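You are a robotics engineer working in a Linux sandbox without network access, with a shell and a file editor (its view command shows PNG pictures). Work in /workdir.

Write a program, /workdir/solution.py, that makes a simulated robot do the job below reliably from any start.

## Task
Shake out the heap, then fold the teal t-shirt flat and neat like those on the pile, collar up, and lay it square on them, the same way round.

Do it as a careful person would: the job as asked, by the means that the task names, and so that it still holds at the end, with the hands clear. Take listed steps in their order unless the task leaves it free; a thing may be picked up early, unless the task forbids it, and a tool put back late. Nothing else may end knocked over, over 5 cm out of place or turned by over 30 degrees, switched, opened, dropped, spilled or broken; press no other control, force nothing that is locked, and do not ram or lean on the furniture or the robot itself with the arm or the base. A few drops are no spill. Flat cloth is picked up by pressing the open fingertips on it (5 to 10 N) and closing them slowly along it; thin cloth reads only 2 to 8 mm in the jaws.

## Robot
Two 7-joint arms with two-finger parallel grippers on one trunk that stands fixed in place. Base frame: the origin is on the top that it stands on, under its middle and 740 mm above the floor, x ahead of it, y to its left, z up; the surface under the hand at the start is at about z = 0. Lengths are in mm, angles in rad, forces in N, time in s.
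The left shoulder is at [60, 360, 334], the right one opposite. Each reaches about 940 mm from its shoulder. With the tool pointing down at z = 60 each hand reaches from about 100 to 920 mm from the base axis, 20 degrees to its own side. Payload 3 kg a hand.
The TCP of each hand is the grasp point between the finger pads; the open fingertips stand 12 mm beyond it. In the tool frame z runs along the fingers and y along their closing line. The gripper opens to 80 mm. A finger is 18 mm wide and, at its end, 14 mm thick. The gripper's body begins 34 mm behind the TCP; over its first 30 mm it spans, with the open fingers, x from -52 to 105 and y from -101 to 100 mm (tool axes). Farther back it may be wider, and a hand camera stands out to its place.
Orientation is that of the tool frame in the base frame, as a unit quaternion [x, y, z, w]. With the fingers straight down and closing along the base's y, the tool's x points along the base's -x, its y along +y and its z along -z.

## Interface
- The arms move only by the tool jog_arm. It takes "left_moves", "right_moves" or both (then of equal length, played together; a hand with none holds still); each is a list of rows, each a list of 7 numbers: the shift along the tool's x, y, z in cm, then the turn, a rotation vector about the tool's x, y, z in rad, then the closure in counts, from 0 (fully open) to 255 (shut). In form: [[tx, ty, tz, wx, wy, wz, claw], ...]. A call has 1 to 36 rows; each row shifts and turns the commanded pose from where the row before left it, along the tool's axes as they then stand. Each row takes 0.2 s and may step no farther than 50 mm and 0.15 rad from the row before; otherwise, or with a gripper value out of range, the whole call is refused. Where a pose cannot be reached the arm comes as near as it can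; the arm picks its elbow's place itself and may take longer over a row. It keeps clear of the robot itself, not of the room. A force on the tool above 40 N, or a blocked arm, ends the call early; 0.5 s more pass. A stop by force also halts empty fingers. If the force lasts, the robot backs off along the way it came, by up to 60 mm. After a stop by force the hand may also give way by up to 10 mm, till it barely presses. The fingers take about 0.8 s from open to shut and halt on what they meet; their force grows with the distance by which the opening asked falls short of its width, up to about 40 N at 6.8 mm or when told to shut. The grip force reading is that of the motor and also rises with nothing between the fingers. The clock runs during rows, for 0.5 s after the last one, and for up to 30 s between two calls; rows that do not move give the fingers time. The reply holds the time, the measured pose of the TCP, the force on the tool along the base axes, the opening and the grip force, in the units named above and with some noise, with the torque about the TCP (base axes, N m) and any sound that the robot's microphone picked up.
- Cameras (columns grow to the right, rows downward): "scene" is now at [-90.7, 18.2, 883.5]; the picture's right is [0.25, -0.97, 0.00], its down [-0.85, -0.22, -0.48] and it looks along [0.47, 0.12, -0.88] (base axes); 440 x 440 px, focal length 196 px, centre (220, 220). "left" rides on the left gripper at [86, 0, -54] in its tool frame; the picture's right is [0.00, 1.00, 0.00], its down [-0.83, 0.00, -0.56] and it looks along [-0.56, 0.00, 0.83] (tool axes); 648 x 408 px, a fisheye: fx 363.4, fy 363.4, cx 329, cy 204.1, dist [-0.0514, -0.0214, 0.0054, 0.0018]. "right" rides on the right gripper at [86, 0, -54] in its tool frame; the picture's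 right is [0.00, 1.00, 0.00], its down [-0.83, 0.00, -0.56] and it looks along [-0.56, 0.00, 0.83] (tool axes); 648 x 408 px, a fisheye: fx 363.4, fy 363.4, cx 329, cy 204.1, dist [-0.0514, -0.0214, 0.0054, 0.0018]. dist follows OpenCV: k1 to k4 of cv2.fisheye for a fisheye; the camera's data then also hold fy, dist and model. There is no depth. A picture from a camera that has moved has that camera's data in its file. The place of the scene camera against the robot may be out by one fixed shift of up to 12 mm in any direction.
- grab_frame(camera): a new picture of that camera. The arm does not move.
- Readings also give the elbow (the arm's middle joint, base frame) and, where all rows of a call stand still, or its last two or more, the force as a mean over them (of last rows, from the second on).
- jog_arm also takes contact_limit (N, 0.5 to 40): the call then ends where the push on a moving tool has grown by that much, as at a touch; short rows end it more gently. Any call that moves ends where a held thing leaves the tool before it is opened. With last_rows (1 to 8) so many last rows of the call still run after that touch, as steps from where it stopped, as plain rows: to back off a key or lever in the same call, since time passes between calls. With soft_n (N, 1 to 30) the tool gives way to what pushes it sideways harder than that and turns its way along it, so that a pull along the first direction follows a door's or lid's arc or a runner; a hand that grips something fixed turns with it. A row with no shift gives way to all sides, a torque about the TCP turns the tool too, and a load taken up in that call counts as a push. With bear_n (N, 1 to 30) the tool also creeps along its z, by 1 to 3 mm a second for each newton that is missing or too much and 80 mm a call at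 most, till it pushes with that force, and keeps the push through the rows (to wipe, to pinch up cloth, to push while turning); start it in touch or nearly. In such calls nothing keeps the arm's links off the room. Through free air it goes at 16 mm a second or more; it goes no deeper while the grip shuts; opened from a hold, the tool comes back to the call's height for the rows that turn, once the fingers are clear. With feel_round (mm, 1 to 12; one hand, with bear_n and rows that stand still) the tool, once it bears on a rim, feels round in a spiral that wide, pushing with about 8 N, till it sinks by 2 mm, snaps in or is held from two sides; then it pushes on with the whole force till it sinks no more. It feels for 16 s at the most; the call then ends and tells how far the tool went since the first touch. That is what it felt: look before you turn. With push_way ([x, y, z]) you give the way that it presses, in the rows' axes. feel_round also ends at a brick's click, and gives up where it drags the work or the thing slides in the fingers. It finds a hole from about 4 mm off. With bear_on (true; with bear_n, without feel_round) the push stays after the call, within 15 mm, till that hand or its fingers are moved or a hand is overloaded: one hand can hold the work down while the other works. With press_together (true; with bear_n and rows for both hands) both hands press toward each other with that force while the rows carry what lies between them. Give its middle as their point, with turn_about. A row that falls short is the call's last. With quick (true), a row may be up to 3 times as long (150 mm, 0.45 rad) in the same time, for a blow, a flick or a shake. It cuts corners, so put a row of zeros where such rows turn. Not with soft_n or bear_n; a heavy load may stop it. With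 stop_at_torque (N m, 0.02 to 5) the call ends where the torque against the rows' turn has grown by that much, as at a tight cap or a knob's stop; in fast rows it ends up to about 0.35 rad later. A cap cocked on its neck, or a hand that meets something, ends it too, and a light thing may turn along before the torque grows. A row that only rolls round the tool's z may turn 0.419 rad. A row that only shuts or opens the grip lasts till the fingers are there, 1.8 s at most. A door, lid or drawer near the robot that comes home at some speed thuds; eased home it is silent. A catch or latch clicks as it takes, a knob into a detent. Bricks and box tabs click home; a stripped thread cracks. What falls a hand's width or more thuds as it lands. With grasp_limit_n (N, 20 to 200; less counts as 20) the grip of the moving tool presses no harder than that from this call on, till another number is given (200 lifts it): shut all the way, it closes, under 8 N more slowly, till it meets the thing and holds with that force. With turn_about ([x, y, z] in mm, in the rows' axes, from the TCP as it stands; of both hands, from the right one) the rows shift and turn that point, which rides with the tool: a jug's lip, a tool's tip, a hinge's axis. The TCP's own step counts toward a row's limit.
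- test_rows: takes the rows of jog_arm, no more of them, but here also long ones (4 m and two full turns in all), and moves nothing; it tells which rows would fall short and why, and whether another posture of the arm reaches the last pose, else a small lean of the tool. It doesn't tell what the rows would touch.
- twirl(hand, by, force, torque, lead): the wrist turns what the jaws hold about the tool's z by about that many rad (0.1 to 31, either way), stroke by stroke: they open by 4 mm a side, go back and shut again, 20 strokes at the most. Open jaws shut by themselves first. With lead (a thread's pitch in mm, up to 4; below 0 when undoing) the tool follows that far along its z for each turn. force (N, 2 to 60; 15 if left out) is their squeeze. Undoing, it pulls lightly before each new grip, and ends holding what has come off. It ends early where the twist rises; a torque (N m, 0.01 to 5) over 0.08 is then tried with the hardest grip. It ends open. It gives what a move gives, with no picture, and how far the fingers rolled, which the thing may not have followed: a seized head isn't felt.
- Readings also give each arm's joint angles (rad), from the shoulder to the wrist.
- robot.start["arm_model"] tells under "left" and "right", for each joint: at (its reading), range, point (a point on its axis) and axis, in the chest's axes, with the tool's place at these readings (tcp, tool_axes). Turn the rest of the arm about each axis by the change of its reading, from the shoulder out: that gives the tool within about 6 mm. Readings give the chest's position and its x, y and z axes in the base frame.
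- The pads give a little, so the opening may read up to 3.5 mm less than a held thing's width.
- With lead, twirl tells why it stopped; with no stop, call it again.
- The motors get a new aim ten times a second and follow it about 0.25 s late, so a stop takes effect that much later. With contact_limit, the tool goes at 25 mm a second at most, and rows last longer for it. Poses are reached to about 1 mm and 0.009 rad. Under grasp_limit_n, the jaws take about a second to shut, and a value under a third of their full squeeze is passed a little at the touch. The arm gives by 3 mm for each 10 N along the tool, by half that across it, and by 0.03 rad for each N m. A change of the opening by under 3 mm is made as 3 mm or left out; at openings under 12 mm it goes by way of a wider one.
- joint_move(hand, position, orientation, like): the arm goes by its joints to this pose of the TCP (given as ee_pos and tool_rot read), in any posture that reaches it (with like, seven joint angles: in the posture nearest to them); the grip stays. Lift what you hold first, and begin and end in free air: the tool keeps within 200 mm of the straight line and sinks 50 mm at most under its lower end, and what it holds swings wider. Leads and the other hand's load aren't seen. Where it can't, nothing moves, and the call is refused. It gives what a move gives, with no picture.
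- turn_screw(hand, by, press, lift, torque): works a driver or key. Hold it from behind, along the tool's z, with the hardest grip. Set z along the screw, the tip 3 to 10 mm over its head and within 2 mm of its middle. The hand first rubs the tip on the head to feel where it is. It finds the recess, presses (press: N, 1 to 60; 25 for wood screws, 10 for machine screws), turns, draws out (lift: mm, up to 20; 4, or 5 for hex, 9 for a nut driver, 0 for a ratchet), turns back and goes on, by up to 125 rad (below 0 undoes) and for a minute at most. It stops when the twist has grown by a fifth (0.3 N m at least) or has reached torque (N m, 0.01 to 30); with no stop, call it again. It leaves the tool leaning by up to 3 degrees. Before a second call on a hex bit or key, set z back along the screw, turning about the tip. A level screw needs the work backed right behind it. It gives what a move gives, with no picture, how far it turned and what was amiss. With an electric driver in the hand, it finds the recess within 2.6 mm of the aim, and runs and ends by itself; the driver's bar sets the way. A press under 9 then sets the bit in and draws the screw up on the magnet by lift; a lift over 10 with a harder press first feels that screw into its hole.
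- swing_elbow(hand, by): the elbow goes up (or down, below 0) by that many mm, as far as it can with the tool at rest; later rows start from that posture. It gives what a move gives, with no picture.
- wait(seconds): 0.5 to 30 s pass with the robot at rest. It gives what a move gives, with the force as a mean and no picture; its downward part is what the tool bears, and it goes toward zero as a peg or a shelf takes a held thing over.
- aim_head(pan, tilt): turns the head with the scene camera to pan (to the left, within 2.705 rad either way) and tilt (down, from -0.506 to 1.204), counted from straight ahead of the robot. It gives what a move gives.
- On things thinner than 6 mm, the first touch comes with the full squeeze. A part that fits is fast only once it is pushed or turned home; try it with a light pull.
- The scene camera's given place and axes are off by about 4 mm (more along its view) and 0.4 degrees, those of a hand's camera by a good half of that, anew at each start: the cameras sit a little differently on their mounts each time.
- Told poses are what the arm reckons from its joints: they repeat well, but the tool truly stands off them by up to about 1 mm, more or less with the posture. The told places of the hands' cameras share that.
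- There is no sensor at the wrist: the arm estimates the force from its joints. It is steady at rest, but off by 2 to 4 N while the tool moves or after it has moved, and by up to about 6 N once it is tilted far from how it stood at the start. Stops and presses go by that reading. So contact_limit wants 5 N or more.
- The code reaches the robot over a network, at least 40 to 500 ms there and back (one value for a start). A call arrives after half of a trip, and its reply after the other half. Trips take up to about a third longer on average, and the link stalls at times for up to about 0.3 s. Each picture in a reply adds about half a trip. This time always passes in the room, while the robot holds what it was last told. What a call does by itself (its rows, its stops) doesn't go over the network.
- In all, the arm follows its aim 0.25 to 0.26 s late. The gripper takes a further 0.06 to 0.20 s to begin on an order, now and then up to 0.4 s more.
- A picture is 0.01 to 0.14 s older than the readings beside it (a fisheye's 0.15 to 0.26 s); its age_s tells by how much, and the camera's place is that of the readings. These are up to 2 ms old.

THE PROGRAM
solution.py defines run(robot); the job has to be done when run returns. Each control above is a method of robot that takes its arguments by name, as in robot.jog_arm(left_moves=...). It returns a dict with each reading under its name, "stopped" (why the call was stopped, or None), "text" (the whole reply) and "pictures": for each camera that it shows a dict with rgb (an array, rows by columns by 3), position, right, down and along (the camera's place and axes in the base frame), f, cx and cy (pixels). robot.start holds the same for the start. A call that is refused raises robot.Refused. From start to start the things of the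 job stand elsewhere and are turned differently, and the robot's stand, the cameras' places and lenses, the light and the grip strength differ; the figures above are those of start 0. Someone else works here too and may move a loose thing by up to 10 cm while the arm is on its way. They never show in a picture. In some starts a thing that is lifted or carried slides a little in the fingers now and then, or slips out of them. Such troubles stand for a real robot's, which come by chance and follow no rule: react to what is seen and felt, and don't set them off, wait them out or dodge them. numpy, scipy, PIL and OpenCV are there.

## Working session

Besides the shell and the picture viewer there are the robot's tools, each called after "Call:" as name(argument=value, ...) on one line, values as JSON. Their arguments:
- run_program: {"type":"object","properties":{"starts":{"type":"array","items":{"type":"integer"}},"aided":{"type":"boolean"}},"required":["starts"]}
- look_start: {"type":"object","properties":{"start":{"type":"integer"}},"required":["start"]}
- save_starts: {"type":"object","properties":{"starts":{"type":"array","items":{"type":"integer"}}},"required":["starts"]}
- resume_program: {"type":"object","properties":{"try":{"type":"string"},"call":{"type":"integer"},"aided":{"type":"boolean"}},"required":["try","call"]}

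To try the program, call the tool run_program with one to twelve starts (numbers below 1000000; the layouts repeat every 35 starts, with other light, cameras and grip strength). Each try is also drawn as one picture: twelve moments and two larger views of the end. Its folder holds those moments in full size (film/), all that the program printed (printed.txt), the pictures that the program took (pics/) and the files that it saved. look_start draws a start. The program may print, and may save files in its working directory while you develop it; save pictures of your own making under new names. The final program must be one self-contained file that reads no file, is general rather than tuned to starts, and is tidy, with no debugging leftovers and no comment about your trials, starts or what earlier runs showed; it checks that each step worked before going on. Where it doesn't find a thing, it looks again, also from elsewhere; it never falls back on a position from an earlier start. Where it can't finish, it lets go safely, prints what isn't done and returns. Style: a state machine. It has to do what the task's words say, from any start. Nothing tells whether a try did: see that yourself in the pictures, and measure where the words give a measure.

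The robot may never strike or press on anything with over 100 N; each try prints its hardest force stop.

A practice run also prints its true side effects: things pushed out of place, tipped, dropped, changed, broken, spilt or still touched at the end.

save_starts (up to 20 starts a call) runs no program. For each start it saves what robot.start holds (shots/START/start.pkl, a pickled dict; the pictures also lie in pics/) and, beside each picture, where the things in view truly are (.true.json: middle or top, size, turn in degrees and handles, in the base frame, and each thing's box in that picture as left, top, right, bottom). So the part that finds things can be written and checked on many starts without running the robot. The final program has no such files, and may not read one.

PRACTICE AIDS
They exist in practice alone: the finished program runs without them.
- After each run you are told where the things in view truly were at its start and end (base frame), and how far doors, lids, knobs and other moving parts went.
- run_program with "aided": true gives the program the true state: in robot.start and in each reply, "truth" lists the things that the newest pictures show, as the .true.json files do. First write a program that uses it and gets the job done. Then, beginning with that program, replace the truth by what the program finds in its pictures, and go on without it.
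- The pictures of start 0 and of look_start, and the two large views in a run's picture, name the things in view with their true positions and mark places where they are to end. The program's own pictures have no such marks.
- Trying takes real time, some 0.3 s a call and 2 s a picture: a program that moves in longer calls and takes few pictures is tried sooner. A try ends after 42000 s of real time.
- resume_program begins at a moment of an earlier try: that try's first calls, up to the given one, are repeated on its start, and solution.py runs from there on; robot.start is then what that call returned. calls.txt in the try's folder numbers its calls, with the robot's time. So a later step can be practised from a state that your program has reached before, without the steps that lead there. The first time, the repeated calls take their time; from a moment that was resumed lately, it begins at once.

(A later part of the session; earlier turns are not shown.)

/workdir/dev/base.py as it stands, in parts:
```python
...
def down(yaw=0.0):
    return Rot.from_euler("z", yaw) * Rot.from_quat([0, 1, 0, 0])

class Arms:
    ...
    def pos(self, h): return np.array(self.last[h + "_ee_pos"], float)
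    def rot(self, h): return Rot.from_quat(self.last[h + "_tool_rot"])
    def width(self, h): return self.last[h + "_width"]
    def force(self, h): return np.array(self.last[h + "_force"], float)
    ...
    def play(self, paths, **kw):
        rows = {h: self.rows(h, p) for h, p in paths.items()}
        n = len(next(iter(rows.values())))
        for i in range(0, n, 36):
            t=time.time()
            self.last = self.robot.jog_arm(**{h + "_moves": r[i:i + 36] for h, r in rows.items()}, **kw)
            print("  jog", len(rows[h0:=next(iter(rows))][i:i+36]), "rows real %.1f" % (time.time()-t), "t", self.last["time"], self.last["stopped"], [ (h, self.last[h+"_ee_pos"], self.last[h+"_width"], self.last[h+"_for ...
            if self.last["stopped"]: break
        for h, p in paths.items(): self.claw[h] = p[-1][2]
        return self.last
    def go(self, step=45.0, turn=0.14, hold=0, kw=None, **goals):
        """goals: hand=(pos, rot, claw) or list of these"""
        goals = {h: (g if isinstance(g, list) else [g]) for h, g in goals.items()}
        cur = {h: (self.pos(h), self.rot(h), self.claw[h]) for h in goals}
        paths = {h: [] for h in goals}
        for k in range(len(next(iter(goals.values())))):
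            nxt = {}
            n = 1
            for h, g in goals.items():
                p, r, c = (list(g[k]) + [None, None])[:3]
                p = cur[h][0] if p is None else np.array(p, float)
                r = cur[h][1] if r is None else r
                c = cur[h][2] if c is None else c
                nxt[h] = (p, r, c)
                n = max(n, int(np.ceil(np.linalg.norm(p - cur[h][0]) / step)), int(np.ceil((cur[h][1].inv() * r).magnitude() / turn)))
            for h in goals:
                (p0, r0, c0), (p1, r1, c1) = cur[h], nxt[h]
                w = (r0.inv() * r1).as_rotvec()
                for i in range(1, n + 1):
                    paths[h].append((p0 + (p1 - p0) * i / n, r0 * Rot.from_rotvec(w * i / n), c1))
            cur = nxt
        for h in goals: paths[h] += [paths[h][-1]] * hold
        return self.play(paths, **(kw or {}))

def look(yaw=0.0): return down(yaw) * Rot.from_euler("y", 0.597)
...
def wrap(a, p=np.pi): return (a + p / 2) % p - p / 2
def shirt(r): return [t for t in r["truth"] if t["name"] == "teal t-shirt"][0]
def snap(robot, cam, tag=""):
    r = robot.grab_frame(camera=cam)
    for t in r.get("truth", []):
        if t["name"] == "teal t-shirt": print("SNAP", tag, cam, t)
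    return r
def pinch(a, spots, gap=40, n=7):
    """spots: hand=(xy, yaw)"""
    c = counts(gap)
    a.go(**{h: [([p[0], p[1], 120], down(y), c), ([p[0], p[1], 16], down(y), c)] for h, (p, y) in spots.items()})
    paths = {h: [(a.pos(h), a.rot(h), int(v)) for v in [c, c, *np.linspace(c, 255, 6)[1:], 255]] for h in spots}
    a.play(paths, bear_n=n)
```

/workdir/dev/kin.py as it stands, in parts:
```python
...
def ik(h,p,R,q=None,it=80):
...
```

Call:
run_program(starts=[0,3,7,16], aided=true)

```text
start 0: the program crashed; ended at 9 s after 4 calls; force stops 0; side effects: shirt is still touched; picture: runs/005_start0/film.png
truly, at the start (base frame, mm): teal t-shirt middle [414.0, 112.0, 32.0], its own corners (two of the hem, then the upper outer ends) [[488.0, 140.0, 1.0], [422.0, 111.0, 1.0], [337.0, 191.0, 1.0], [489.0, 55.0, 1.0]], the middle of its top edge [327.0, 108.0, 5.0], 21% lying open; folded teal t-shirt middle [520.0, 489.0, 40.0], turned 100.0 degrees; folded teal t-shirt middle [509.0, 477.0, 19.0], turned 98.0 degrees; shirt board middle [528.0, 486.0, 5.0], turned 99.0 degrees
truly, at the end (base frame, mm): teal t-shirt middle [410.0, 118.0, 25.0], its own corners (two of the hem, then the upper outer ends) [[488.0, 141.0, 2.0], [413.0, 121.0, 1.0], [344.0, 186.0, 10.0], [489.0, 55.0, 1.0]], the middle of its top edge [322.0, 110.0, 5.0], 21% lying open; folded teal t-shirt middle [509.0, 477.0, 19.0], turned 98.0 degrees; shirt board middle [528.0, 486.0, 5.0], turned 99.0 degrees; folded teal t-shirt middle [520.0, 489.0, 40.0], turned 100.0 degrees
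wall 1798947056.4129055
  jog 8 rows real 1.8 t 4.4 None [('left', [399.7, 519.6, 399.9], 79.9, [0.1, -0.6, 0.3]), ('right', [340.7, 187.0, 249.4], 79.9, [-0.4, 1.1, 0.2])] []
  jog 6 rows real 9.9 t 6.5 None [('right', [342.6, 186.2, 17.3], 40.0, [0.3, 0.0, 1.6])] []
  jog 8 rows real 29.9 t 9.1 None [('right', [344.0, 186.2, 15.6], 3.2, [3.2, -0.2, 7.2])] []
Traceback (most recent call last):
  File "solution.py", line 87, in run
    a.go(right=[([*(p - 8 * d), 300], None), ([380, -60, 680], down(0))], left=([380, 380, 300], down(-1.57) * Rot.from_euler("y", -0.6)))
    ~~~~^^^^^^^^^^^^^^^^^^^^^^^^^^^^^^^^^^^^^^^^^^^^^^^^^^^^^^^^^^^^^^^^^^^^^^^^^^^^^^^^^^^^^^^^^^^^^^^^^^^^^^^^^^^^^^^^^^^^^^^^^^^^^^^^^^
  File "solution.py", line 46, in go
    p, r, c = (list(g[k]) + [None, None])[:3]
                    ~^^^
IndexError: list index out of range

start 3: the program crashed; ended at 9 s after 4 calls; force stops 0; side effects: shirt is still touched; picture: runs/005_start3/film.png
truly, at the start (base frame, mm): teal t-shirt middle [411.0, -26.0, 32.0], its own corners (two of the hem, then the upper outer ends) [[489.0, -45.0, 1.0], [417.0, -32.0, 1.0], [392.0, 83.0, 1.0], [442.0, -116.0, 1.0]], the middle of its top edge [338.0, 20.0, 5.0], 21% lying open; folded teal t-shirt middle [458.0, 379.0, 40.0], turned 83.0 degrees; folded teal t-shirt middle [448.0, 382.0, 19.0], turned 81.0 degrees; shirt board middle [465.0, 373.0, 5.0], turned 82.0 degrees
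truly, at the end (base frame, mm): teal t-shirt middle [412.0, -20.0, 25.0], its own corners (two of the hem, then the upper outer ends) [[489.0, -45.0, 1.0], [417.0, -23.0, 1.0], [393.0, 75.0, 1.0], [442.0, -116.0, 1.0]], the middle of its top edge [334.0, 24.0, 5.0], 21% lying open; folded teal t-shirt middle [448.0, 382.0, 19.0], turned 81.0 degrees; shirt board middle [465.0, 373.0, 5.0], turned 82.0 degrees; folded teal t-shirt middle [458.0, 379.0, 40.0], turned 83.0 degrees
wall 1798947057.1249208
  jog 9 rows real 1.4 t 3.6 None [('left', [399.4, 520.6, 400.0], 80.0, [-0.7, 0.1, -0.7]), ('right', [392.3, 78.5, 249.6], 80.0, [0.3, -1.2, 1.8])] []
  jog 6 rows real 7.3 t 5.4 None [('right', [392.8, 75.1, 17.4], 40.0, [-0.6, -0.1, 2.1])] []
  jog 8 rows real 44.2 t 8.9 None [('right', [392.9, 75.1, 16.3], 3.4, [-0.2, -0.5, 6.9])] []
Traceback (most recent call last):
  File "solution.py", line 87, in run
    a.go(right=[([*(p - 8 * d), 300], None), ([380, -60, 680], down(0))], left=([380, 380, 300], down(-1.57) * Rot.from_euler("y", -0.6)))
    ~~~~^^^^^^^^^^^^^^^^^^^^^^^^^^^^^^^^^^^^^^^^^^^^^^^^^^^^^^^^^^^^^^^^^^^^^^^^^^^^^^^^^^^^^^^^^^^^^^^^^^^^^^^^^^^^^^^^^^^^^^^^^^^^^^^^^^
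  File "solution.py", line 46, in go
    p, r, c = (list(g[k]) + [None, None])[:3]
                    ~^^^
IndexError: list index out of range

start 7: the program crashed; ended at 9 s after 4 calls; force stops 0; side effects: shirt is still touched; picture: runs/005_start7/film.png
truly, at the start (base frame, mm): teal t-shirt middle [463.0, 22.0, 32.0], its own corners (two of the hem, then the upper outer ends) [[540.0, 39.0, 1.0], [470.0, 20.0, 1.0], [398.0, 112.0, 1.0], [529.0, -45.0, 1.0]], the middle of its top edge [376.0, 31.0, 5.0], 20% lying open; folded teal t-shirt middle [508.0, 458.0, 40.0], turned 75.0 degrees; folded teal t-shirt middle [498.0, 458.0, 19.0], turned 72.0 degrees; shirt board middle [513.0, 452.0, 5.0], turned 74.0 degrees
truly, at the end (base frame, mm): teal t-shirt middle [458.0, 30.0, 25.0], its own corners (two of the hem, then the upper outer ends) [[540.0, 40.0, 2.0], [462.0, 33.0, 1.0], [398.0, 102.0, 1.0], [529.0, -45.0, 1.0]], the middle of its top edge [370.0, 33.0, 5.0], 21% lying open; folded teal t-shirt middle [498.0, 458.0, 19.0], turned 72.0 degrees; shirt board middle [513.0, 452.0, 5.0], turned 74.0 degrees; folded teal t-shirt middle [508.0, 458.0, 40.0], turned 75.0 degrees
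wall 1798947056.3658812
  jog 8 rows real 1.6 t 4.1 None [('left', [400.7, 519.2, 399.5], 80.0, [-0.2, 0.6, -0.4]), ('right', [401.3, 107.3, 249.9], 80.0, [-0.7, -1.1, -0.7])] []
  jog 6 rows real 7.3 t 5.8 None [('right', [403.1, 105.5, 17.0], 40.0, [0.3, -0.8, 0.2])] []
  jog 8 rows real 42.3 t 9.2 None [('right', [404.3, 106.0, 15.8], 3.5, [1.7, -0.8, 6.0])] []
Traceback (most recent call last):
  File "solution.py", line 87, in run
    a.go(right=[([*(p - 8 * d), 300], None), ([380, -60, 680], down(0))], left=([380, 380, 300], down(-1.57) * Rot.from_euler("y", -0.6)))
    ~~~~^^^^^^^^^^^^^^^^^^^^^^^^^^^^^^^^^^^^^^^^^^^^^^^^^^^^^^^^^^^^^^^^^^^^^^^^^^^^^^^^^^^^^^^^^^^^^^^^^^^^^^^^^^^^^^^^^^^^^^^^^^^^^^^^^^
  File "solution.py", line 46, in go
    p, r, c = (list(g[k]) + [None, None])[:3]
                    ~^^^
IndexError: list index out of range

start 16: the program crashed; ended at 11 s after 4 calls; force stops 0; side effects: shirt is still touched; picture: runs/005_start16/film.png
truly, at the start (base frame, mm): teal t-shirt middle [454.0, -10.0, 32.0], its own corners (two of the hem, then the upper outer ends) [[533.0, -20.0, 1.0], [460.0, -14.0, 1.0], [424.0, 97.0, 1.0], [494.0, -95.0, 1.0]], the middle of its top edge [376.0, 28.0, 5.0], 21% lying open; folded teal t-shirt middle [501.0, 433.0, 40.0], turned 86.0 degrees; folded teal t-shirt middle [491.0, 433.0, 19.0], turned 84.0 degrees; shirt board middle [508.0, 427.0, 5.0], turned 85.0 degrees
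truly, at the end (base frame, mm): teal t-shirt middle [455.0, -5.0, 26.0], its own corners (two of the hem, then the upper outer ends) [[533.0, -20.0, 1.0], [460.0, -7.0, 1.0], [430.0, 93.0, 10.0], [494.0, -95.0, 1.0]], the middle of its top edge [374.0, 30.0, 5.0], 20% lying open; folded teal t-shirt middle [491.0, 433.0, 19.0], turned 84.0 degrees; shirt board middle [508.0, 427.0, 5.0], turned 85.0 degrees; folded teal t-shirt middle [501.0, 433.0, 40.0], turned 86.0 degrees
wall 1798947057.2029378
  jog 8 rows real 2.0 t 4.7 None [('left', [401.9, 519.6, 399.7], 80.0, [-1.9, 1.2, 0.0]), ('right', [426.6, 91.2, 249.7], 80.0, [-1.1, -1.3, 0.7])] []
  jog 6 rows real 7.5 t 6.9 None [('right', [425.5, 90.1, 16.5], 40.0, [-0.7, 0.3, 3.0])] []
  jog 8 rows real 37.8 t 10.3 None [('right', [426.5, 90.7, 15.5], 3.6, [0.4, -2.2, 6.5])] []
Traceback (most recent call last):
  File "solution.py", line 87, in run
    a.go(right=[([*(p - 8 * d), 300], None), ([380, -60, 680], down(0))], left=([380, 380, 300], down(-1.57) * Rot.from_euler("y", -0.6)))
    ~~~~^^^^^^^^^^^^^^^^^^^^^^^^^^^^^^^^^^^^^^^^^^^^^^^^^^^^^^^^^^^^^^^^^^^^^^^^^^^^^^^^^^^^^^^^^^^^^^^^^^^^^^^^^^^^^^^^^^^^^^^^^^^^^^^^^^
  File "solution.py", line 46, in go
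    p, r, c = (list(g[k]) + [None, None])[:3]
                    ~^^^
IndexError: list index out of range
```

```bash
cd /workdir; python3 - <<'E'
s=open('dev/base.py').read()
s=s.replace("""        for k in range(len(next(iter(goals.values())))):""","""        m = max(len(g) for g in goals.values())
        goals = {h: g + [(None,)] * (m - len(g)) for h, g in goals.items()}
        for k in range(m):""")
open('dev/base.py','w').write(s)
E
cat > dev/mock.py <<'E'
"""Kinematic stand-in for the robot, to catch program errors before a real try."""
import sys, pickle, json, runpy, numpy as np
sys.path.insert(0,'/workdir/dev')
from kin import *
class Refused(Exception): pass
class Mock:
    Refused=Refused
    def __init__(s,i):
        s.start=pickle.load(open(f'/workdir/shots/{i}/start.pkl','rb'))
        s.start['truth']=json.load(open(f'/workdir/shots/{i}/pics/000_scene.true.json'))['things']
        s.p={h:np.array(s.start[h+'_ee_pos']) for h in ('left','right')}
        s.r={h:Rot.from_quat(s.start[h+'_tool_rot']) for h in s.p}
        s.q={h:np.array(s.start[h+'_joint angles']) for h in s.p}
        s.w={h:80. for h in s.p}; s.t=0
    def reply(s):
        d=dict(s.start); d['time']=round(s.t,1); d['pictures']={}
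        for h in s.p:
            d[h+'_ee_pos']=s.p[h].round(1).tolist(); d[h+'_tool_rot']=s.r[h].as_quat().tolist(); d[h+'_width']=s.w[h]; d[h+'_joint angles']=s.q[h].tolist()
        return d
    def jog_arm(s,left_moves=None,right_moves=None,quick=False,**kw):
        if left_moves and right_moves: assert len(left_moves)==len(right_moves)
        for h,m in (('left',left_moves),('right',right_moves)):
            if not m: continue
            assert 1<=len(m)<=36; n=len(m); json.dumps(m); bad=0
            for row in m:
                k=3 if quick else 1
                assert np.linalg.norm(row[:3])<=5*k+1e-6 and np.linalg.norm(row[3:6])<=0.15*k+1e-6 and 0<=row[6]<=255,row
                s.p[h]=s.p[h]+s.r[h].apply(np.array(row[:3])*10); s.r[h]=s.r[h]*Rot.from_rotvec(row[3:6]); s.w[h]=max(3.,80*(1-row[6]/255))
                s.q[h],e,a=ik(h,s.p[h],s.r[h],s.q[h],it=30)
                if e>3 or a>0.03: bad=(s.p[h].round(),round(e),round(a,2),s.q[h].round(2))
            if bad: print('!!! SHORT',h,bad)
        s.t+=0.2*n+0.8
        return s.reply()
    def grab_frame(s,camera):
        s.t+=0.3
        return dict(stopped=None,truth=s.start['truth'],pictures={camera:s.start['pictures'][camera]})
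    def aim_head(s,pan,tilt): s.t+=1; return s.reply()
    def wait(s,seconds): s.t+=seconds; return s.reply()
    def test_rows(s,**kw): return dict(text='',stopped=None)
if __name__=='__main__':
    for i in sys.argv[1:]:
        runpy.run_path('/workdir/solution.py')['run'](Mock(int(i)))
E
cat dev/base.py > solution.py; cat >> solution.py <<'E'

def run(robot):
    T0=time.time(); print("wall", T0)
    a = Arms(robot)
    s = shirt(robot.start)
    robot.aim_head(pan=0.0, tilt=0.95)
    c = np.array(s["centre"][:2]); p = np.array(s["own_corners"][2][:2])
    d = (p - c) / np.linalg.norm(p - c)
    yaw = wrap(np.arctan2(d[1], d[0]) - np.pi / 2)
    a.go(left=([400, 520, 400], down(0)), right=([*(p - 5 * d), 250], down(yaw)))
    pinch(a, dict(right=(p - 8 * d, yaw)))
    a.go(right=[([*(p - 8 * d), 300], None), ([380, -60, 680], down(0))], left=([380, 380, 300], down(-1.57) * Rot.from_euler("y", -0.6)))
    snap(robot, "scene", "lifted"); snap(robot, "left")
    a.last = robot.jog_arm(right_moves=[[0,0,10,0,0,0,255],[0,0,-10,0,0,0,255]]*3+[[0,0,0,0,0,0,255]]*3, quick=True)
    print(a.last["time"], a.last["stopped"], time.time()-T0)
    snap(robot, "scene", "shaken"); r = snap(robot, "left")
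    a.go(right=[([400, 100, 620], None), ([400, 100, 480], None), ([400, -370, 60], None)], left=[([400, 420, 400], down(0)),([400, 420, 400], down(0)),([450, 50, 400], look(0))])
    snap(robot, "left"); r = snap(robot, "scene", "laid")
    s = shirt(r)
    p = np.array(s["own_corners"][3][:2]); c = np.array(s["centre"][:2]); d = (p - c) / np.linalg.norm(p - c)
    yaw = wrap(np.arctan2(d[1], d[0]) - np.pi / 2)
    pinch(a, dict(left=(p - 8 * d, yaw)))
    a.go(left=[([*p, 200], None), ([300, 150, 560], down(0))], right=[([400, -330, 200], None), ([300, -310, 560], down(0))])
    snap(robot, "scene", "both")
    for w in (500, 520, 540):
        a.go(left=([300, -80 + w / 2, 560],), right=([300, -80 - w / 2, 560],), hold=2)
        snap(robot, "scene", "both %d" % w)
        if abs(a.force("left")[1] - a.force("right")[1]) > 8: break
    yl, yr = a.pos("left")[1] - 5, a.pos("right")[1] + 5
    a.go(left=[([170, yl, 520],), ([170, yl, 400],), ([580, yl, 60],), ([620, yl, 22],)], right=[([170, yr, 520],), ([170, yr, 400],), ([580, yr, 60],), ([620, yr, 22],)])
    a.go(left=(None, None, 128), right=(None, None, 128), hold=1)
    a.go(left=[([620, yl, 120],), ([450, 50, 450], look(0))], right=[([620, yr, 120],), ([450, -450, 450], look(0))])
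    snap(robot, "left"); snap(robot, "right"); r = snap(robot, "scene", "flat")
    print("wall", time.time(), time.time() - T0)
E
python3 dev/mock.py 0 | cut -c1-200 | grep -v SNAP
```

```text
wall 1798947279.3810089
  jog 8 rows real 0.0 t 3.4 None [('left', [400.0, 520.0, 400.0], 80.0, [0.0, 0.0, 0.0]), ('right', [340.5, 187.4, 250.0], 80.0, [0.0, 0.0, 0.0])] []
  jog 6 rows real 0.0 t 5.4 None [('right', [342.6, 185.3, 16.0], 39.84313725490196, [0.0, 0.0, 0.0])] []
  jog 8 rows real 0.0 t 7.8 None [('right', [342.6, 185.3, 16.0], 3.0, [0.0, 0.0, 0.0])] []
  jog 23 rows real 0.0 t 13.2 None [('right', [380.0, -60.0, 680.0], 3.0, [0.0, 0.0, 0.0]), ('left', [380.0, 380.0, 300.0], 80.0, [0.0, 0.0, 0.0])] []
16.4 None 0.061998844146728516
  jog 31 rows real 0.0 t 24.0 None [('right', [400.0, -370.0, 60.0], 3.0, [0.0, 0.0, 0.0]), ('left', [450.0, 50.0, 400.0], 80.0, [0.0, 0.0, 0.0])] []
  jog 11 rows real 0.0 t 27.6 None [('left', [482.6, 59.8, 16.0], 39.84313725490196, [0.0, 0.0, 0.0])] []
  jog 8 rows real 0.0 t 30.0 None [('left', [482.6, 59.8, 16.0], 3.0, [0.0, 0.0, 0.0])] []
  jog 15 rows real 0.0 t 33.8 None [('left', [300.0, 150.0, 560.0], 3.0, [0.0, 0.0, 0.0]), ('right', [300.0, -310.0, 560.0], 3.0, [0.0, 0.0, 0.0])] []
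  jog 3 rows real 0.0 t 35.5 None [('left', [300.0, 170.0, 560.0], 3.0, [0.0, 0.0, 0.0]), ('right', [300.0, -330.0, 560.0], 3.0, [0.0, 0.0, 0.0])] []
  jog 3 rows real 0.0 t 37.2 None [('left', [300.0, 180.0, 560.0], 3.0, [0.0, 0.0, 0.0]), ('right', [300.0, -340.0, 560.0], 3.0, [0.0, 0.0, 0.0])] []
  jog 3 rows real 0.0 t 38.9 None [('left', [300.0, 190.0, 560.0], 3.0, [0.0, 0.0, 0.0]), ('right', [300.0, -350.0, 560.0], 3.0, [0.0, 0.0, 0.0])] []
  jog 21 rows real 0.0 t 44.2 None [('left', [620.0, 185.0, 22.0], 3.0, [0.0, 0.0, 0.0]), ('right', [620.0, -345.0, 22.0], 3.0, [0.0, 0.0, 0.0])] []
  jog 2 rows real 0.0 t 45.4 None [('left', [620.0, 185.0, 22.0], 39.84313725490196, [0.0, 0.0, 0.0]), ('right', [620.0, -345.0, 22.0], 39.84313725490196, [0.0, 0.0, 0.0])] []
  jog 12 rows real 0.0 t 48.6 None [('left', [450.0, 50.0, 450.0], 39.84313725490196, [0.0, 0.0, 0.0]), ('right', [450.0, -450.0, 450.0], 39.84313725490196, [0.0, 0.0, 0.0])] []
wall 1798947279.586651 0.2056424617767334
```

Call:
run_program(starts=[0,3,7,16,4,6,9,10,15,18,24,34], aided=true)

```text
start 0: the program ran to its end; ended at 50 s after 25 calls; force stops 0; side effects: none; picture: runs/006_start0/film.png
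truly, at the start (base frame, mm): teal t-shirt middle [414.0, 112.0, 32.0], its own corners (two of the hem, then the upper outer ends) [[488.0, 140.0, 1.0], [422.0, 111.0, 1.0], [337.0, 191.0, 1.0], [489.0, 55.0, 1.0]], the middle of its top edge [327.0, 108.0, 5.0], 21% lying open; folded teal t-shirt middle [520.0, 489.0, 40.0], turned 100.0 degrees; folded teal t-shirt middle [509.0, 477.0, 19.0], turned 98.0 degrees; shirt board middle [528.0, 486.0, 5.0], turned 99.0 degrees
truly, at the end (base frame, mm): teal t-shirt middle [535.0, -54.0, 6.0], its own corners (two of the hem, then the upper outer ends) [[297.0, 48.0, 2.0], [370.0, -263.0, 8.0], [613.0, -250.0, 3.0], [624.0, 179.0, 10.0]], the middle of its top edge [692.0, -29.0, 2.0], 83% lying open
e [('left', [298.5, 146.5, 558.9], 2.9, [-0.3, -1.0, 0.4]), ('right', [299.7, -308.6, 560.0], 3.2, [0.2, 3.6, -0.4])] []
SNAP both scene {'name': 'teal t-shirt', 'centre': [285.0, -96.0, 453.0], 'corners': [[321.0, -309.0, 536.0], [307.0, 146.0, 543.0], [281.0, 155.0, 547.0], [276.0, -314.0, 543.0]], 'top_z': 566.0, 'own_corners': [[267.0, 40.0, 246.0], [279.0, -256.0, 258.0], [301.0, -309.0, 554.0], [303.0, 147.0, 552.0]], 'lies_open': 0.22, 'neck': [338.0, -88.0, 471.0]}
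  jog 3 rows real 21.8 t 38.7 None [('left', [300.4, 168.6, 558.8], 3.1, [0.0, -9.4, 0.5]), ('right', [300.9, -328.7, 559.2], 3.8, [-0.3, 8.9, -0.2])] []
SNAP both 500 scene {'name': 'teal t-shirt', 'centre': [289.0, -93.0, 466.0], 'corners': [[319.0, -328.0, 544.0], [309.0, 168.0, 544.0], [276.0, 170.0, 545.0], [274.0, -326.0, 548.0]], 'top_z': 563.0, 'own_corners': [[284.0, 42.0, 263.0], [280.0, -246.0, 269.0], [301.0, -329.0, 554.0], [305.0, 169.0, 552.0]], 'lies_open': 0.24, 'neck': [341.0, -82.0, 509.0]}
  jog 21 rows real 92.2 t 44.0 None [('left', [619.2, 163.0, 22.6], 2.9, [-0.5, -6.8, -0.3]), ('right', [620.0, -324.6, 23.1], 3.4, [-1.1, 5.8, 3.1])] []
  jog 2 rows real 24.0 t 46.0 None [('left', [619.1, 162.9, 22.5], 40.0, [0.7, -0.2, 0.4]), ('right', [619.7, -324.7, 23.5], 39.4, [1.2, -0.8, 0.1])] []
  jog 12 rows real 12.5 t 49.1 None [('left', [451.7, 51.9, 450.8], 40.0, [-0.3, 0.0, -0.6]), ('right', [449.0, -449.7, 449.8], 39.4, [-0.4, 0.3, 1.0])] []
SNAP  left {'name': 'teal t-shirt', 'centre': [535.0, -54.0, 6.0], 'corners': [[632.0, -251.0, 3.0], [624.0, 179.0, 10.0], [297.0, 48.0, 2.0], [370.0, -263.0, 8.0]], 'top_z': 36.0, 'own_corners': [[297.0, 48.0, 2.0], [370.0, -263.0, 8.0], [613.0, -250.0, 3.0], [624.0, 179.0, 10.0]], 'lies_open': 0.83, 'neck': [692.0, -29.0, 2.0]}
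SNAP  right {'name': 'teal t-shirt', 'centre': [535.0, -54.0, 6.0], 'corners': [[632.0, -251.0, 3.0], [624.0, 179.0, 10.0], [297.0, 48.0, 2.0], [370.0, -263.0, 8.0]], 'top_z': 36.0, 'own_corners': [[297.0, 48.0, 2.0], [370.0, -263.0, 8.0], [613.0, -250.0, 3.0], [624.0, 179.0, 10.0]], 'lies_open': 0.83, 'neck': [692.0, -29.0, 2.0]}
SNAP flat scene {'name': 'teal t-shirt', 'centre': [535.0, -54.0, 6.0], 'corners': [[632.0, -251.0, 3.0], [624.0, 179.0, 10.0], [297.0, 48.0, 2.0], [370.0, -263.0, 8.0]], 'top_z': 36.0, 'own_corners': [[297.0, 48.0, 2.0], [370.0, -263.0, 8.0], [613.0, -250.0, 3.0], [624.0, 179.0, 10.0]], 'lies_open': 0.83, 'neck': [692.0, -29.0, 2.0]}
wall 1798948009.9172769 649.9697914123535

start 3: the program ran to its end; ended at 45 s after 25 calls; force stops 0; side effects: none; picture: runs/006_start3/film.png
truly, at the start (base frame, mm): teal t-shirt middle [411.0, -26.0, 32.0], its own corners (two of the hem, then the upper outer ends) [[489.0, -45.0, 1.0], [417.0, -32.0, 1.0], [392.0, 83.0, 1.0], [442.0, -116.0, 1.0]], the middle of its top edge [338.0, 20.0, 5.0], 21% lying open; folded teal t-shirt middle [458.0, 379.0, 40.0], turned 83.0 degrees; folded teal t-shirt middle [448.0, 382.0, 19.0], turned 81.0 degrees; shirt board middle [465.0, 373.0, 5.0], turned 82.0 degrees
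truly, at the end (base frame, mm): teal t-shirt middle [565.0, -174.0, 6.0], its own corners (two of the hem, then the upper outer ends) [[446.0, 61.0, 2.0], [318.0, -234.0, 3.0], [627.0, -323.0, 6.0], [693.0, -25.0, -20.0]], the middle of its top edge [704.0, -249.0, 2.0], 71% lying open
4, 147.3, 558.7], 5.1, [-0.2, -6.5, -0.1]), ('right', [298.2, -307.5, 561.0], 3.5, [0.9, 8.7, -0.6])] []
SNAP both scene {'name': 'teal t-shirt', 'centre': [288.0, -77.0, 467.0], 'corners': [[324.0, 147.0, 549.0], [278.0, 153.0, 540.0], [253.0, -281.0, 545.0], [321.0, -310.0, 548.0]], 'top_z': 569.0, 'own_corners': [[296.0, 52.0, 256.0], [270.0, -238.0, 275.0], [299.0, -307.0, 546.0], [301.0, 149.0, 542.0]], 'lies_open': 0.25, 'neck': [357.0, -70.0, 531.0]}
  jog 3 rows real 20.4 t 33.9 None [('left', [299.5, 167.1, 560.1], 5.9, [2.0, -18.5, 2.0]), ('right', [299.6, -326.0, 560.6], 4.2, [-0.3, 18.0, 0.4])] []
SNAP both 500 scene {'name': 'teal t-shirt', 'centre': [294.0, -76.0, 475.0], 'corners': [[325.0, 167.0, 550.0], [278.0, 174.0, 542.0], [285.0, -325.0, 555.0], [324.0, -326.0, 547.0]], 'top_z': 580.0, 'own_corners': [[300.0, 52.0, 270.0], [276.0, -230.0, 286.0], [301.0, -324.0, 546.0], [301.0, 169.0, 544.0]], 'lies_open': 0.24, 'neck': [350.0, -67.0, 557.0]}
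  jog 21 rows real 74.3 t 38.7 None [('left', [623.0, 168.1, 23.6], 6.1, [-0.8, -20.5, 1.0]), ('right', [623.1, -326.3, 23.6], 4.2, [-1.2, 18.2, 2.0])] []
  jog 2 rows real 42.3 t 41.4 None [('left', [623.2, 162.9, 25.8], 40.3, [0.4, 2.4, -2.0]), ('right', [623.4, -319.5, 25.7], 39.8, [0.9, -0.3, 0.5])] []
  jog 12 rows real 17.5 t 44.5 None [('left', [452.5, 51.7, 444.0], 40.3, [1.4, 3.5, 0.4]), ('right', [446.3, -454.5, 448.3], 39.8, [3.0, -1.8, -0.2])] []
SNAP  left {'name': 'teal t-shirt', 'centre': [565.0, -174.0, 6.0], 'corners': [[703.0, -10.0, -22.0], [446.0, 61.0, 2.0], [318.0, -234.0, 3.0], [638.0, -339.0, 14.0]], 'top_z': 44.0, 'own_corners': [[446.0, 61.0, 2.0], [318.0, -234.0, 3.0], [627.0, -323.0, 6.0], [693.0, -25.0, -20.0]], 'lies_open': 0.71, 'neck': [704.0, -249.0, 2.0]}
SNAP  right {'name': 'teal t-shirt', 'centre': [565.0, -174.0, 6.0], 'corners': [[703.0, -10.0, -22.0], [446.0, 61.0, 2.0], [318.0, -234.0, 3.0], [638.0, -339.0, 14.0]], 'top_z': 44.0, 'own_corners': [[446.0, 61.0, 2.0], [318.0, -234.0, 3.0], [627.0, -323.0, 6.0], [693.0, -25.0, -20.0]], 'lies_open': 0.71, 'neck': [704.0, -249.0, 2.0]}
SNAP flat scene {'name': 'teal t-shirt', 'centre': [565.0, -174.0, 6.0], 'corners': [[703.0, -10.0, -22.0], [446.0, 61.0, 2.0], [318.0, -234.0, 3.0], [638.0, -339.0, 14.0]], 'top_z': 44.0, 'own_corners': [[446.0, 61.0, 2.0], [318.0, -234.0, 3.0], [627.0, -323.0, 6.0], [693.0, -25.0, -20.0]], 'lies_open': 0.71, 'neck': [704.0, -249.0, 2.0]}
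wall 1798947976.3177423 597.5467712879181

start 7: the program ran to its end; ended at 52 s after 25 calls; force stops 0; side effects: none; picture: runs/006_start7/film.png
truly, at the start (base frame, mm): teal t-shirt middle [463.0, 22.0, 32.0], its own corners (two of the hem, then the upper outer ends) [[540.0, 39.0, 1.0], [470.0, 20.0, 1.0], [398.0, 112.0, 1.0], [529.0, -45.0, 1.0]], the middle of its top edge [376.0, 31.0, 5.0], 20% lying open; folded teal t-shirt middle [508.0, 458.0, 40.0], turned 75.0 degrees; folded teal t-shirt middle [498.0, 458.0, 19.0], turned 72.0 degrees; shirt board middle [513.0, 452.0, 5.0], turned 74.0 degrees
truly, at the end (base frame, mm): teal t-shirt middle [567.0, -36.0, 8.0], its own corners (two of the hem, then the upper outer ends) [[351.0, 89.0, 2.0], [385.0, -216.0, 2.0], [612.0, -238.0, 3.0], [621.0, 176.0, 1.0]], the middle of its top edge [684.0, -31.0, 4.0], 75% lying open
 None [('left', [298.3, 145.2, 558.3], 3.2, [-0.7, -6.1, -0.8]), ('right', [298.3, -308.4, 560.4], 3.5, [-0.3, 5.5, -2.4])] []
SNAP both scene {'name': 'teal t-shirt', 'centre': [289.0, -68.0, 469.0], 'corners': [[319.0, -309.0, 547.0], [318.0, 159.0, 542.0], [270.0, 147.0, 552.0], [282.0, -306.0, 558.0]], 'top_z': 575.0, 'own_corners': [[266.0, 75.0, 276.0], [275.0, -217.0, 276.0], [292.0, -307.0, 546.0], [299.0, 151.0, 523.0]], 'lies_open': 0.25, 'neck': [330.0, -82.0, 475.0]}
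  jog 3 rows real 17.4 t 40.8 None [('left', [299.5, 165.8, 560.5], 3.5, [-1.5, -17.4, -1.0]), ('right', [300.2, -325.9, 560.7], 3.8, [0.4, 18.7, 0.3])] []
SNAP both 500 scene {'name': 'teal t-shirt', 'centre': [294.0, -64.0, 482.0], 'corners': [[321.0, -326.0, 545.0], [322.0, 176.0, 543.0], [271.0, 164.0, 554.0], [287.0, -327.0, 562.0]], 'top_z': 574.0, 'own_corners': [[284.0, 74.0, 295.0], [277.0, -206.0, 294.0], [294.0, -324.0, 546.0], [301.0, 170.0, 524.0]], 'lies_open': 0.23, 'neck': [338.0, -78.0, 496.0]}
  jog 21 rows real 58.6 t 45.6 None [('left', [621.6, 168.3, 24.6], 3.5, [-0.4, -18.4, 0.2]), ('right', [624.6, -325.9, 25.1], 4.1, [-1.1, 18.6, 1.2])] []
  jog 2 rows real 21.8 t 48.4 None [('left', [621.0, 157.3, 28.6], 40.0, [0.2, -0.3, 0.0]), ('right', [624.5, -313.7, 28.3], 39.4, [0.7, 0.7, 1.7])] []
  jog 12 rows real 5.2 t 51.4 None [('left', [457.3, 54.8, 440.9], 40.0, [0.8, 0.0, -1.4]), ('right', [447.3, -456.9, 448.8], 39.4, [0.4, -0.7, 0.2])] []
SNAP  left {'name': 'teal t-shirt', 'centre': [567.0, -36.0, 8.0], 'corners': [[680.0, -193.0, 6.0], [626.0, 196.0, 5.0], [351.0, 89.0, 2.0], [385.0, -216.0, 2.0]], 'top_z': 33.0, 'own_corners': [[351.0, 89.0, 2.0], [385.0, -216.0, 2.0], [612.0, -238.0, 3.0], [621.0, 176.0, 1.0]], 'lies_open': 0.75, 'neck': [684.0, -31.0, 4.0]}
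SNAP  right {'name': 'teal t-shirt', 'centre': [567.0, -36.0, 8.0], 'corners': [[680.0, -193.0, 6.0], [626.0, 196.0, 5.0], [351.0, 89.0, 2.0], [385.0, -216.0, 2.0]], 'top_z': 33.0, 'own_corners': [[351.0, 89.0, 2.0], [385.0, -216.0, 2.0], [612.0, -238.0, 3.0], [621.0, 176.0, 1.0]], 'lies_open': 0.75, 'neck': [684.0, -31.0, 4.0]}
SNAP flat scene {'name': 'teal t-shirt', 'centre': [567.0, -36.0, 8.0], 'corners': [[680.0, -193.0, 6.0], [626.0, 196.0, 5.0], [351.0, 89.0, 2.0], [385.0, -216.0, 2.0]], 'top_z': 33.0, 'own_corners': [[351.0, 89.0, 2.0], [385.0, -216.0, 2.0], [612.0, -238.0, 3.0], [621.0, 176.0, 1.0]], 'lies_open': 0.75, 'neck': [684.0, -31.0, 4.0]}
wall 1798948047.4374678 670.9055726528168

start 16: the program ran to its end; ended at 58 s after 25 calls; force stops 0; side effects: none; picture: runs/006_start16/film.png
truly, at the start (base frame, mm): teal t-shirt middle [454.0, -10.0, 32.0], its own corners (two of the hem, then the upper outer ends) [[533.0, -20.0, 1.0], [460.0, -14.0, 1.0], [424.0, 97.0, 1.0], [494.0, -95.0, 1.0]], the middle of its top edge [376.0, 28.0, 5.0], 21% lying open; folded teal t-shirt middle [501.0, 433.0, 40.0], turned 86.0 degrees; folded teal t-shirt middle [491.0, 433.0, 19.0], turned 84.0 degrees; shirt board middle [508.0, 427.0, 5.0], turned 85.0 degrees
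truly, at the end (base frame, mm): teal t-shirt middle [539.0, -113.0, 6.0], its own corners (two of the hem, then the upper outer ends) [[337.0, 55.0, 2.0], [330.0, -263.0, 4.0], [624.0, -324.0, 14.0], [609.0, 117.0, 1.0]], the middle of its top edge [706.0, -110.0, 2.0], 83% lying open
t', [301.0, 149.1, 558.7], 3.0, [0.1, -3.8, 0.2]), ('right', [298.4, -309.3, 561.0], 3.7, [-0.7, 2.3, -2.8])] []
SNAP both scene {'name': 'teal t-shirt', 'centre': [292.0, -93.0, 458.0], 'corners': [[321.0, -307.0, 542.0], [322.0, 148.0, 545.0], [277.0, 152.0, 543.0], [273.0, -312.0, 549.0]], 'top_z': 567.0, 'own_corners': [[288.0, 43.0, 246.0], [289.0, -253.0, 259.0], [302.0, -309.0, 555.0], [307.0, 150.0, 556.0]], 'lies_open': 0.24, 'neck': [344.0, -82.0, 491.0]}
  jog 3 rows real 27.8 t 43.7 None [('left', [299.2, 167.3, 559.9], 3.4, [-0.1, -10.0, -0.2]), ('right', [300.6, -327.4, 560.2], 4.0, [0.2, 10.2, -1.8])] []
SNAP both 500 scene {'name': 'teal t-shirt', 'centre': [292.0, -90.0, 467.0], 'corners': [[319.0, -328.0, 550.0], [314.0, 168.0, 552.0], [274.0, 162.0, 547.0], [274.0, -327.0, 548.0]], 'top_z': 567.0, 'own_corners': [[291.0, 47.0, 261.0], [287.0, -243.0, 267.0], [304.0, -327.0, 554.0], [305.0, 168.0, 557.0]], 'lies_open': 0.27, 'neck': [356.0, -80.0, 523.0]}
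  jog 21 rows real 69.1 t 49.6 None [('left', [622.6, 164.9, 23.5], 3.3, [0.7, -8.9, 0.4]), ('right', [622.7, -323.6, 23.9], 3.9, [-2.0, 8.7, -0.6])] []
  jog 2 rows real 20.0 t 52.0 None [('left', [621.9, 165.3, 23.5], 40.1, [-1.2, 1.1, 0.6]), ('right', [622.3, -323.7, 24.1], 39.8, [-0.2, -0.6, -0.8])] []
  jog 12 rows real 7.5 t 55.5 None [('left', [450.8, 49.7, 448.3], 40.1, [-0.9, 1.0, 0.4]), ('right', [447.3, -452.3, 447.6], 39.8, [2.2, 0.0, -2.8])] []
SNAP  left {'name': 'teal t-shirt', 'centre': [539.0, -113.0, 6.0], 'corners': [[637.0, -336.0, 10.0], [609.0, 121.0, 7.0], [337.0, 55.0, 2.0], [330.0, -263.0, 4.0]], 'top_z': 32.0, 'own_corners': [[337.0, 55.0, 2.0], [330.0, -263.0, 4.0], [624.0, -324.0, 14.0], [609.0, 117.0, 1.0]], 'lies_open': 0.83, 'neck': [706.0, -110.0, 2.0]}
SNAP  right {'name': 'teal t-shirt', 'centre': [539.0, -113.0, 6.0], 'corners': [[637.0, -336.0, 10.0], [609.0, 121.0, 7.0], [337.0, 55.0, 2.0], [330.0, -263.0, 4.0]], 'top_z': 32.0, 'own_corners': [[337.0, 55.0, 2.0], [330.0, -263.0, 4.0], [624.0, -324.0, 14.0], [609.0, 117.0, 1.0]], 'lies_open': 0.83, 'neck': [706.0, -110.0, 2.0]}
SNAP flat scene {'name': 'teal t-shirt', 'centre': [539.0, -113.0, 6.0], 'corners': [[637.0, -336.0, 10.0], [609.0, 121.0, 7.0], [337.0, 55.0, 2.0], [330.0, -263.0, 4.0]], 'top_z': 32.0, 'own_corners': [[337.0, 55.0, 2.0], [330.0, -263.0, 4.0], [624.0, -324.0, 14.0], [609.0, 117.0, 1.0]], 'lies_open': 0.83, 'neck': [706.0, -110.0, 2.0]}
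wall 1798948042.0157452 663.9462921619415

start 4: the program ran to its end; ended at 50 s after 25 calls; force stops 1, the hardest at 65 N; side effects: none; picture: runs/006_start4/film.png
truly, at the start (base frame, mm): teal t-shirt middle [438.0, -189.0, 32.0], its own corners (two of the hem, then the upper outer ends) [[516.0, -173.0, 1.0], [445.0, -191.0, 1.0], [376.0, -98.0, 1.0], [503.0, -257.0, 1.0]], the middle of its top edge [352.0, -177.0, 5.0], 21% lying open; folded teal t-shirt middle [512.0, 204.0, 40.0], turned 110.0 degrees; folded teal t-shirt middle [504.0, 194.0, 19.0], turned 107.0 degrees; shirt board middle [520.0, 202.0, 5.0], turned 108.0 degrees
truly, at the end (base frame, mm): teal t-shirt middle [513.0, -36.0, 16.0], its own corners (two of the hem, then the upper outer ends) [[291.0, 57.0, 2.0], [376.0, -255.0, 5.0], [565.0, -160.0, 8.0], [576.0, 167.0, 54.0]], the middle of its top edge [654.0, 8.0, 3.0], 68% lying open; folded teal t-shirt middle [513.0, 204.0, 40.0], turned 110.0 degrees
t-shirt', 'centre': [285.0, -85.0, 460.0], 'corners': [[322.0, -308.0, 549.0], [312.0, 149.0, 547.0], [268.0, 155.0, 549.0], [266.0, -310.0, 548.0]], 'top_z': 565.0, 'own_corners': [[281.0, 57.0, 253.0], [283.0, -237.0, 262.0], [295.0, -308.0, 555.0], [295.0, 149.0, 544.0]], 'lies_open': 0.24, 'neck': [341.0, -79.0, 485.0]}
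  jog 3 rows real 19.5 t 38.7 None [('left', [299.8, 167.6, 560.4], 3.2, [0.3, -12.9, -0.9]), ('right', [299.9, -327.3, 560.0], 3.8, [-0.2, 13.8, -0.2])] []
SNAP both 500 scene {'name': 'teal t-shirt', 'centre': [289.0, -84.0, 471.0], 'corners': [[326.0, -327.0, 548.0], [313.0, 168.0, 549.0], [268.0, 168.0, 552.0], [268.0, -321.0, 549.0]], 'top_z': 564.0, 'own_corners': [[287.0, 56.0, 269.0], [283.0, -234.0, 274.0], [298.0, -327.0, 554.0], [295.0, 168.0, 546.0]], 'lies_open': 0.26, 'neck': [354.0, -76.0, 536.0]}
  jog 21 rows real 88.8 t 43.7 stopped in row 21 (left hand): the force on the tool passed its limit at 65 N (the readings are from after the stop); the commanded pose is now the measured one [('left', [577.6, 160.2, 65.9], 3.1, [0.4, -5.1, 2.0]), ('right', [578.3, -323.5, 64.4], 3.8, [-0.8, 8.2, -0.8])] []
  jog 2 rows real 32.6 t 45.7 None [('left', [577.5, 160.1, 65.6], 40.1, [0.4, 1.1, 0.9]), ('right', [578.9, -323.8, 65.5], 39.6, [-0.6, 1.8, 0.3])] []
  jog 11 rows real 12.0 t 48.7 None [('left', [450.8, 49.2, 449.0], 40.1, [-0.2, -2.0, 0.4]), ('right', [448.0, -448.8, 449.4], 39.6, [-0.8, 2.4, -1.1])] []
SNAP  left {'name': 'teal t-shirt', 'centre': [513.0, -36.0, 16.0], 'corners': [[678.0, -27.0, 3.0], [562.0, 174.0, 59.0], [291.0, 57.0, 2.0], [376.0, -255.0, 5.0]], 'top_z': 70.0, 'own_corners': [[291.0, 57.0, 2.0], [376.0, -255.0, 5.0], [565.0, -160.0, 8.0], [576.0, 167.0, 54.0]], 'lies_open': 0.68, 'neck': [654.0, 8.0, 3.0]}
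SNAP  right {'name': 'teal t-shirt', 'centre': [513.0, -36.0, 16.0], 'corners': [[678.0, -27.0, 3.0], [562.0, 174.0, 59.0], [291.0, 57.0, 2.0], [376.0, -255.0, 5.0]], 'top_z': 70.0, 'own_corners': [[291.0, 57.0, 2.0], [376.0, -255.0, 5.0], [565.0, -160.0, 8.0], [576.0, 167.0, 54.0]], 'lies_open': 0.68, 'neck': [654.0, 8.0, 3.0]}
SNAP flat scene {'name': 'teal t-shirt', 'centre': [513.0, -36.0, 16.0], 'corners': [[678.0, -27.0, 3.0], [562.0, 174.0, 59.0], [291.0, 57.0, 2.0], [376.0, -255.0, 5.0]], 'top_z': 70.0, 'own_corners': [[291.0, 57.0, 2.0], [376.0, -255.0, 5.0], [565.0, -160.0, 8.0], [576.0, 167.0, 54.0]], 'lies_open': 0.68, 'neck': [654.0, 8.0, 3.0]}
wall 1798947990.0974293 631.9476773738861

start 6: the program ran to its end; ended at 51 s after 25 calls; force stops 0; side effects: none; picture: runs/006_start6/film.png
truly, at the start (base frame, mm): teal t-shirt middle [415.0, -51.0, 32.0], its own corners (two of the hem, then the upper outer ends) [[491.0, -29.0, 1.0], [422.0, -53.0, 1.0], [345.0, 35.0, 1.0], [485.0, -114.0, 1.0]], the middle of its top edge [328.0, -47.0, 5.0], 21% lying open; folded teal t-shirt middle [432.0, 235.0, 40.0], turned 81.0 degrees; folded teal t-shirt middle [422.0, 239.0, 19.0], turned 79.0 degrees; shirt board middle [438.0, 230.0, 5.0], turned 80.0 degrees
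truly, at the end (base frame, mm): teal t-shirt middle [559.0, 0.0, -15.0], its own corners (two of the hem, then the upper outer ends) [[314.0, 63.0, 3.0], [439.0, -223.0, 14.0], [623.0, -123.0, -125.0], [620.0, 175.0, 3.0]], the middle of its top edge [622.0, 90.0, -104.0], 61% lying open; folded teal t-shirt middle [432.0, 235.0, 40.0], turned 81.0 degrees
58.5], 3.6, [0.7, -1.5, -2.5]), ('right', [298.8, -308.0, 560.2], 3.5, [1.0, 3.3, -0.8])] []
SNAP both scene {'name': 'teal t-shirt', 'centre': [283.0, -78.0, 461.0], 'corners': [[321.0, -310.0, 549.0], [322.0, 143.0, 545.0], [264.0, 154.0, 550.0], [286.0, -307.0, 551.0]], 'top_z': 565.0, 'own_corners': [[268.0, 58.0, 255.0], [264.0, -237.0, 265.0], [301.0, -307.0, 543.0], [296.0, 147.0, 542.0]], 'lies_open': 0.26, 'neck': [340.0, -75.0, 492.0]}
  jog 3 rows real 17.3 t 40.5 None [('left', [299.5, 166.8, 560.2], 3.6, [1.3, -12.9, -1.9]), ('right', [299.8, -326.5, 560.4], 4.5, [-1.1, 16.8, -0.3])] []
SNAP both 500 scene {'name': 'teal t-shirt', 'centre': [286.0, -76.0, 475.0], 'corners': [[323.0, -328.0, 547.0], [321.0, 163.0, 546.0], [262.0, 171.0, 554.0], [288.0, -325.0, 565.0]], 'top_z': 574.0, 'own_corners': [[275.0, 57.0, 272.0], [267.0, -229.0, 283.0], [302.0, -324.0, 544.0], [295.0, 168.0, 544.0]], 'lies_open': 0.27, 'neck': [355.0, -71.0, 539.0]}
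  jog 21 rows real 70.0 t 45.3 None [('left', [621.5, 164.7, 24.7], 3.6, [-0.3, -11.6, -0.5]), ('right', [624.5, -326.3, 25.3], 4.5, [-0.3, 10.8, 0.4])] []
  jog 2 rows real 22.0 t 47.2 None [('left', [621.5, 164.5, 24.9], 39.6, [0.8, 2.3, -1.2]), ('right', [624.4, -326.5, 25.1], 40.0, [0.4, -0.9, 1.6])] []
  jog 12 rows real 22.7 t 50.3 None [('left', [452.6, 52.4, 448.0], 39.6, [-0.1, 2.2, -1.8]), ('right', [447.3, -451.2, 448.8], 40.0, [-0.2, -1.5, -1.0])] []
SNAP  left {'name': 'teal t-shirt', 'centre': [559.0, 0.0, -15.0], 'corners': [[670.0, -89.0, -132.0], [633.0, 184.0, 15.0], [314.0, 63.0, 3.0], [440.0, -225.0, 3.0]], 'top_z': 29.0, 'own_corners': [[314.0, 63.0, 3.0], [439.0, -223.0, 14.0], [623.0, -123.0, -125.0], [620.0, 175.0, 3.0]], 'lies_open': 0.61, 'neck': [622.0, 90.0, -104.0]}
SNAP  right {'name': 'teal t-shirt', 'centre': [559.0, 0.0, -15.0], 'corners': [[670.0, -89.0, -132.0], [633.0, 184.0, 15.0], [314.0, 63.0, 3.0], [440.0, -225.0, 3.0]], 'top_z': 29.0, 'own_corners': [[314.0, 63.0, 3.0], [439.0, -223.0, 14.0], [623.0, -123.0, -125.0], [620.0, 175.0, 3.0]], 'lies_open': 0.61, 'neck': [622.0, 90.0, -104.0]}
SNAP flat scene {'name': 'teal t-shirt', 'centre': [559.0, 0.0, -15.0], 'corners': [[670.0, -89.0, -132.0], [633.0, 184.0, 15.0], [314.0, 63.0, 3.0], [440.0, -225.0, 3.0]], 'top_z': 29.0, 'own_corners': [[314.0, 63.0, 3.0], [439.0, -223.0, 14.0], [623.0, -123.0, -125.0], [620.0, 175.0, 3.0]], 'lies_open': 0.61, 'neck': [622.0, 90.0, -104.0]}
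wall 1798948024.5307713 664.4615490436554

start 9: the program ran to its end; ended at 49 s after 25 calls; force stops 0; side effects: none; picture: runs/006_start9/film.png
truly, at the start (base frame, mm): teal t-shirt middle [397.0, -38.0, 32.0], its own corners (two of the hem, then the upper outer ends) [[476.0, -31.0, 1.0], [404.0, -42.0, 1.0], [344.0, 58.0, 1.0], [455.0, -113.0, 1.0]], the middle of its top edge [313.0, -19.0, 5.0], 20% lying open; folded teal t-shirt middle [448.0, 287.0, 40.0], turned 80.0 degrees; folded teal t-shirt middle [438.0, 289.0, 19.0], turned 78.0 degrees; shirt board middle [454.0, 281.0, 5.0], turned 79.0 degrees
truly, at the end (base frame, mm): teal t-shirt middle [546.0, -45.0, 5.0], its own corners (two of the hem, then the upper outer ends) [[304.0, 60.0, 2.0], [378.0, -253.0, 11.0], [624.0, -229.0, 4.0], [622.0, 177.0, 4.0]], the middle of its top edge [691.0, -5.0, -37.0], 81% lying open
('left', [300.4, 147.4, 558.4], 2.2, [-0.6, -2.1, 0.6]), ('right', [298.8, -307.3, 560.2], 3.6, [-0.1, 2.0, -1.6])] []
SNAP both scene {'name': 'teal t-shirt', 'centre': [286.0, -94.0, 450.0], 'corners': [[326.0, -304.0, 542.0], [315.0, 147.0, 543.0], [272.0, 153.0, 544.0], [248.0, -290.0, 525.0]], 'top_z': 560.0, 'own_corners': [[262.0, 43.0, 236.0], [279.0, -259.0, 256.0], [294.0, -307.0, 544.0], [299.0, 148.0, 543.0]], 'lies_open': 0.23, 'neck': [328.0, -88.0, 471.0]}
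  jog 3 rows real 19.4 t 38.3 None [('left', [300.5, 167.9, 558.8], 2.2, [0.5, -8.7, -1.0]), ('right', [300.3, -328.5, 559.2], 3.6, [1.4, 10.9, -0.7])] []
SNAP both 500 scene {'name': 'teal t-shirt', 'centre': [291.0, -94.0, 466.0], 'corners': [[321.0, -329.0, 543.0], [315.0, 167.0, 544.0], [273.0, 168.0, 543.0], [280.0, -331.0, 554.0]], 'top_z': 559.0, 'own_corners': [[285.0, 43.0, 259.0], [275.0, -252.0, 274.0], [295.0, -327.0, 543.0], [299.0, 168.0, 544.0]], 'lies_open': 0.25, 'neck': [351.0, -85.0, 516.0]}
  jog 21 rows real 75.8 t 43.4 None [('left', [621.6, 165.7, 23.9], 2.2, [-0.8, -7.3, 2.8]), ('right', [619.7, -327.4, 21.8], 3.6, [-0.3, 8.9, 1.5])] []
  jog 2 rows real 23.5 t 45.2 None [('left', [621.7, 165.8, 23.5], 40.3, [2.3, -0.5, 0.3]), ('right', [619.3, -327.4, 21.7], 39.8, [0.4, 1.3, 0.3])] []
  jog 12 rows real 15.9 t 48.4 None [('left', [451.4, 47.8, 449.2], 40.3, [1.1, 1.1, 1.1]), ('right', [451.3, -451.0, 450.7], 39.8, [0.6, 2.0, 0.4])] []
SNAP  left {'name': 'teal t-shirt', 'centre': [546.0, -45.0, 5.0], 'corners': [[678.0, -184.0, 8.0], [629.0, 174.0, 11.0], [304.0, 60.0, 2.0], [378.0, -253.0, 11.0]], 'top_z': 39.0, 'own_corners': [[304.0, 60.0, 2.0], [378.0, -253.0, 11.0], [624.0, -229.0, 4.0], [622.0, 177.0, 4.0]], 'lies_open': 0.81, 'neck': [691.0, -5.0, -37.0]}
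SNAP  right {'name': 'teal t-shirt', 'centre': [546.0, -45.0, 5.0], 'corners': [[678.0, -184.0, 8.0], [629.0, 174.0, 11.0], [304.0, 60.0, 2.0], [378.0, -253.0, 11.0]], 'top_z': 39.0, 'own_corners': [[304.0, 60.0, 2.0], [378.0, -253.0, 11.0], [624.0, -229.0, 4.0], [622.0, 177.0, 4.0]], 'lies_open': 0.81, 'neck': [691.0, -5.0, -37.0]}
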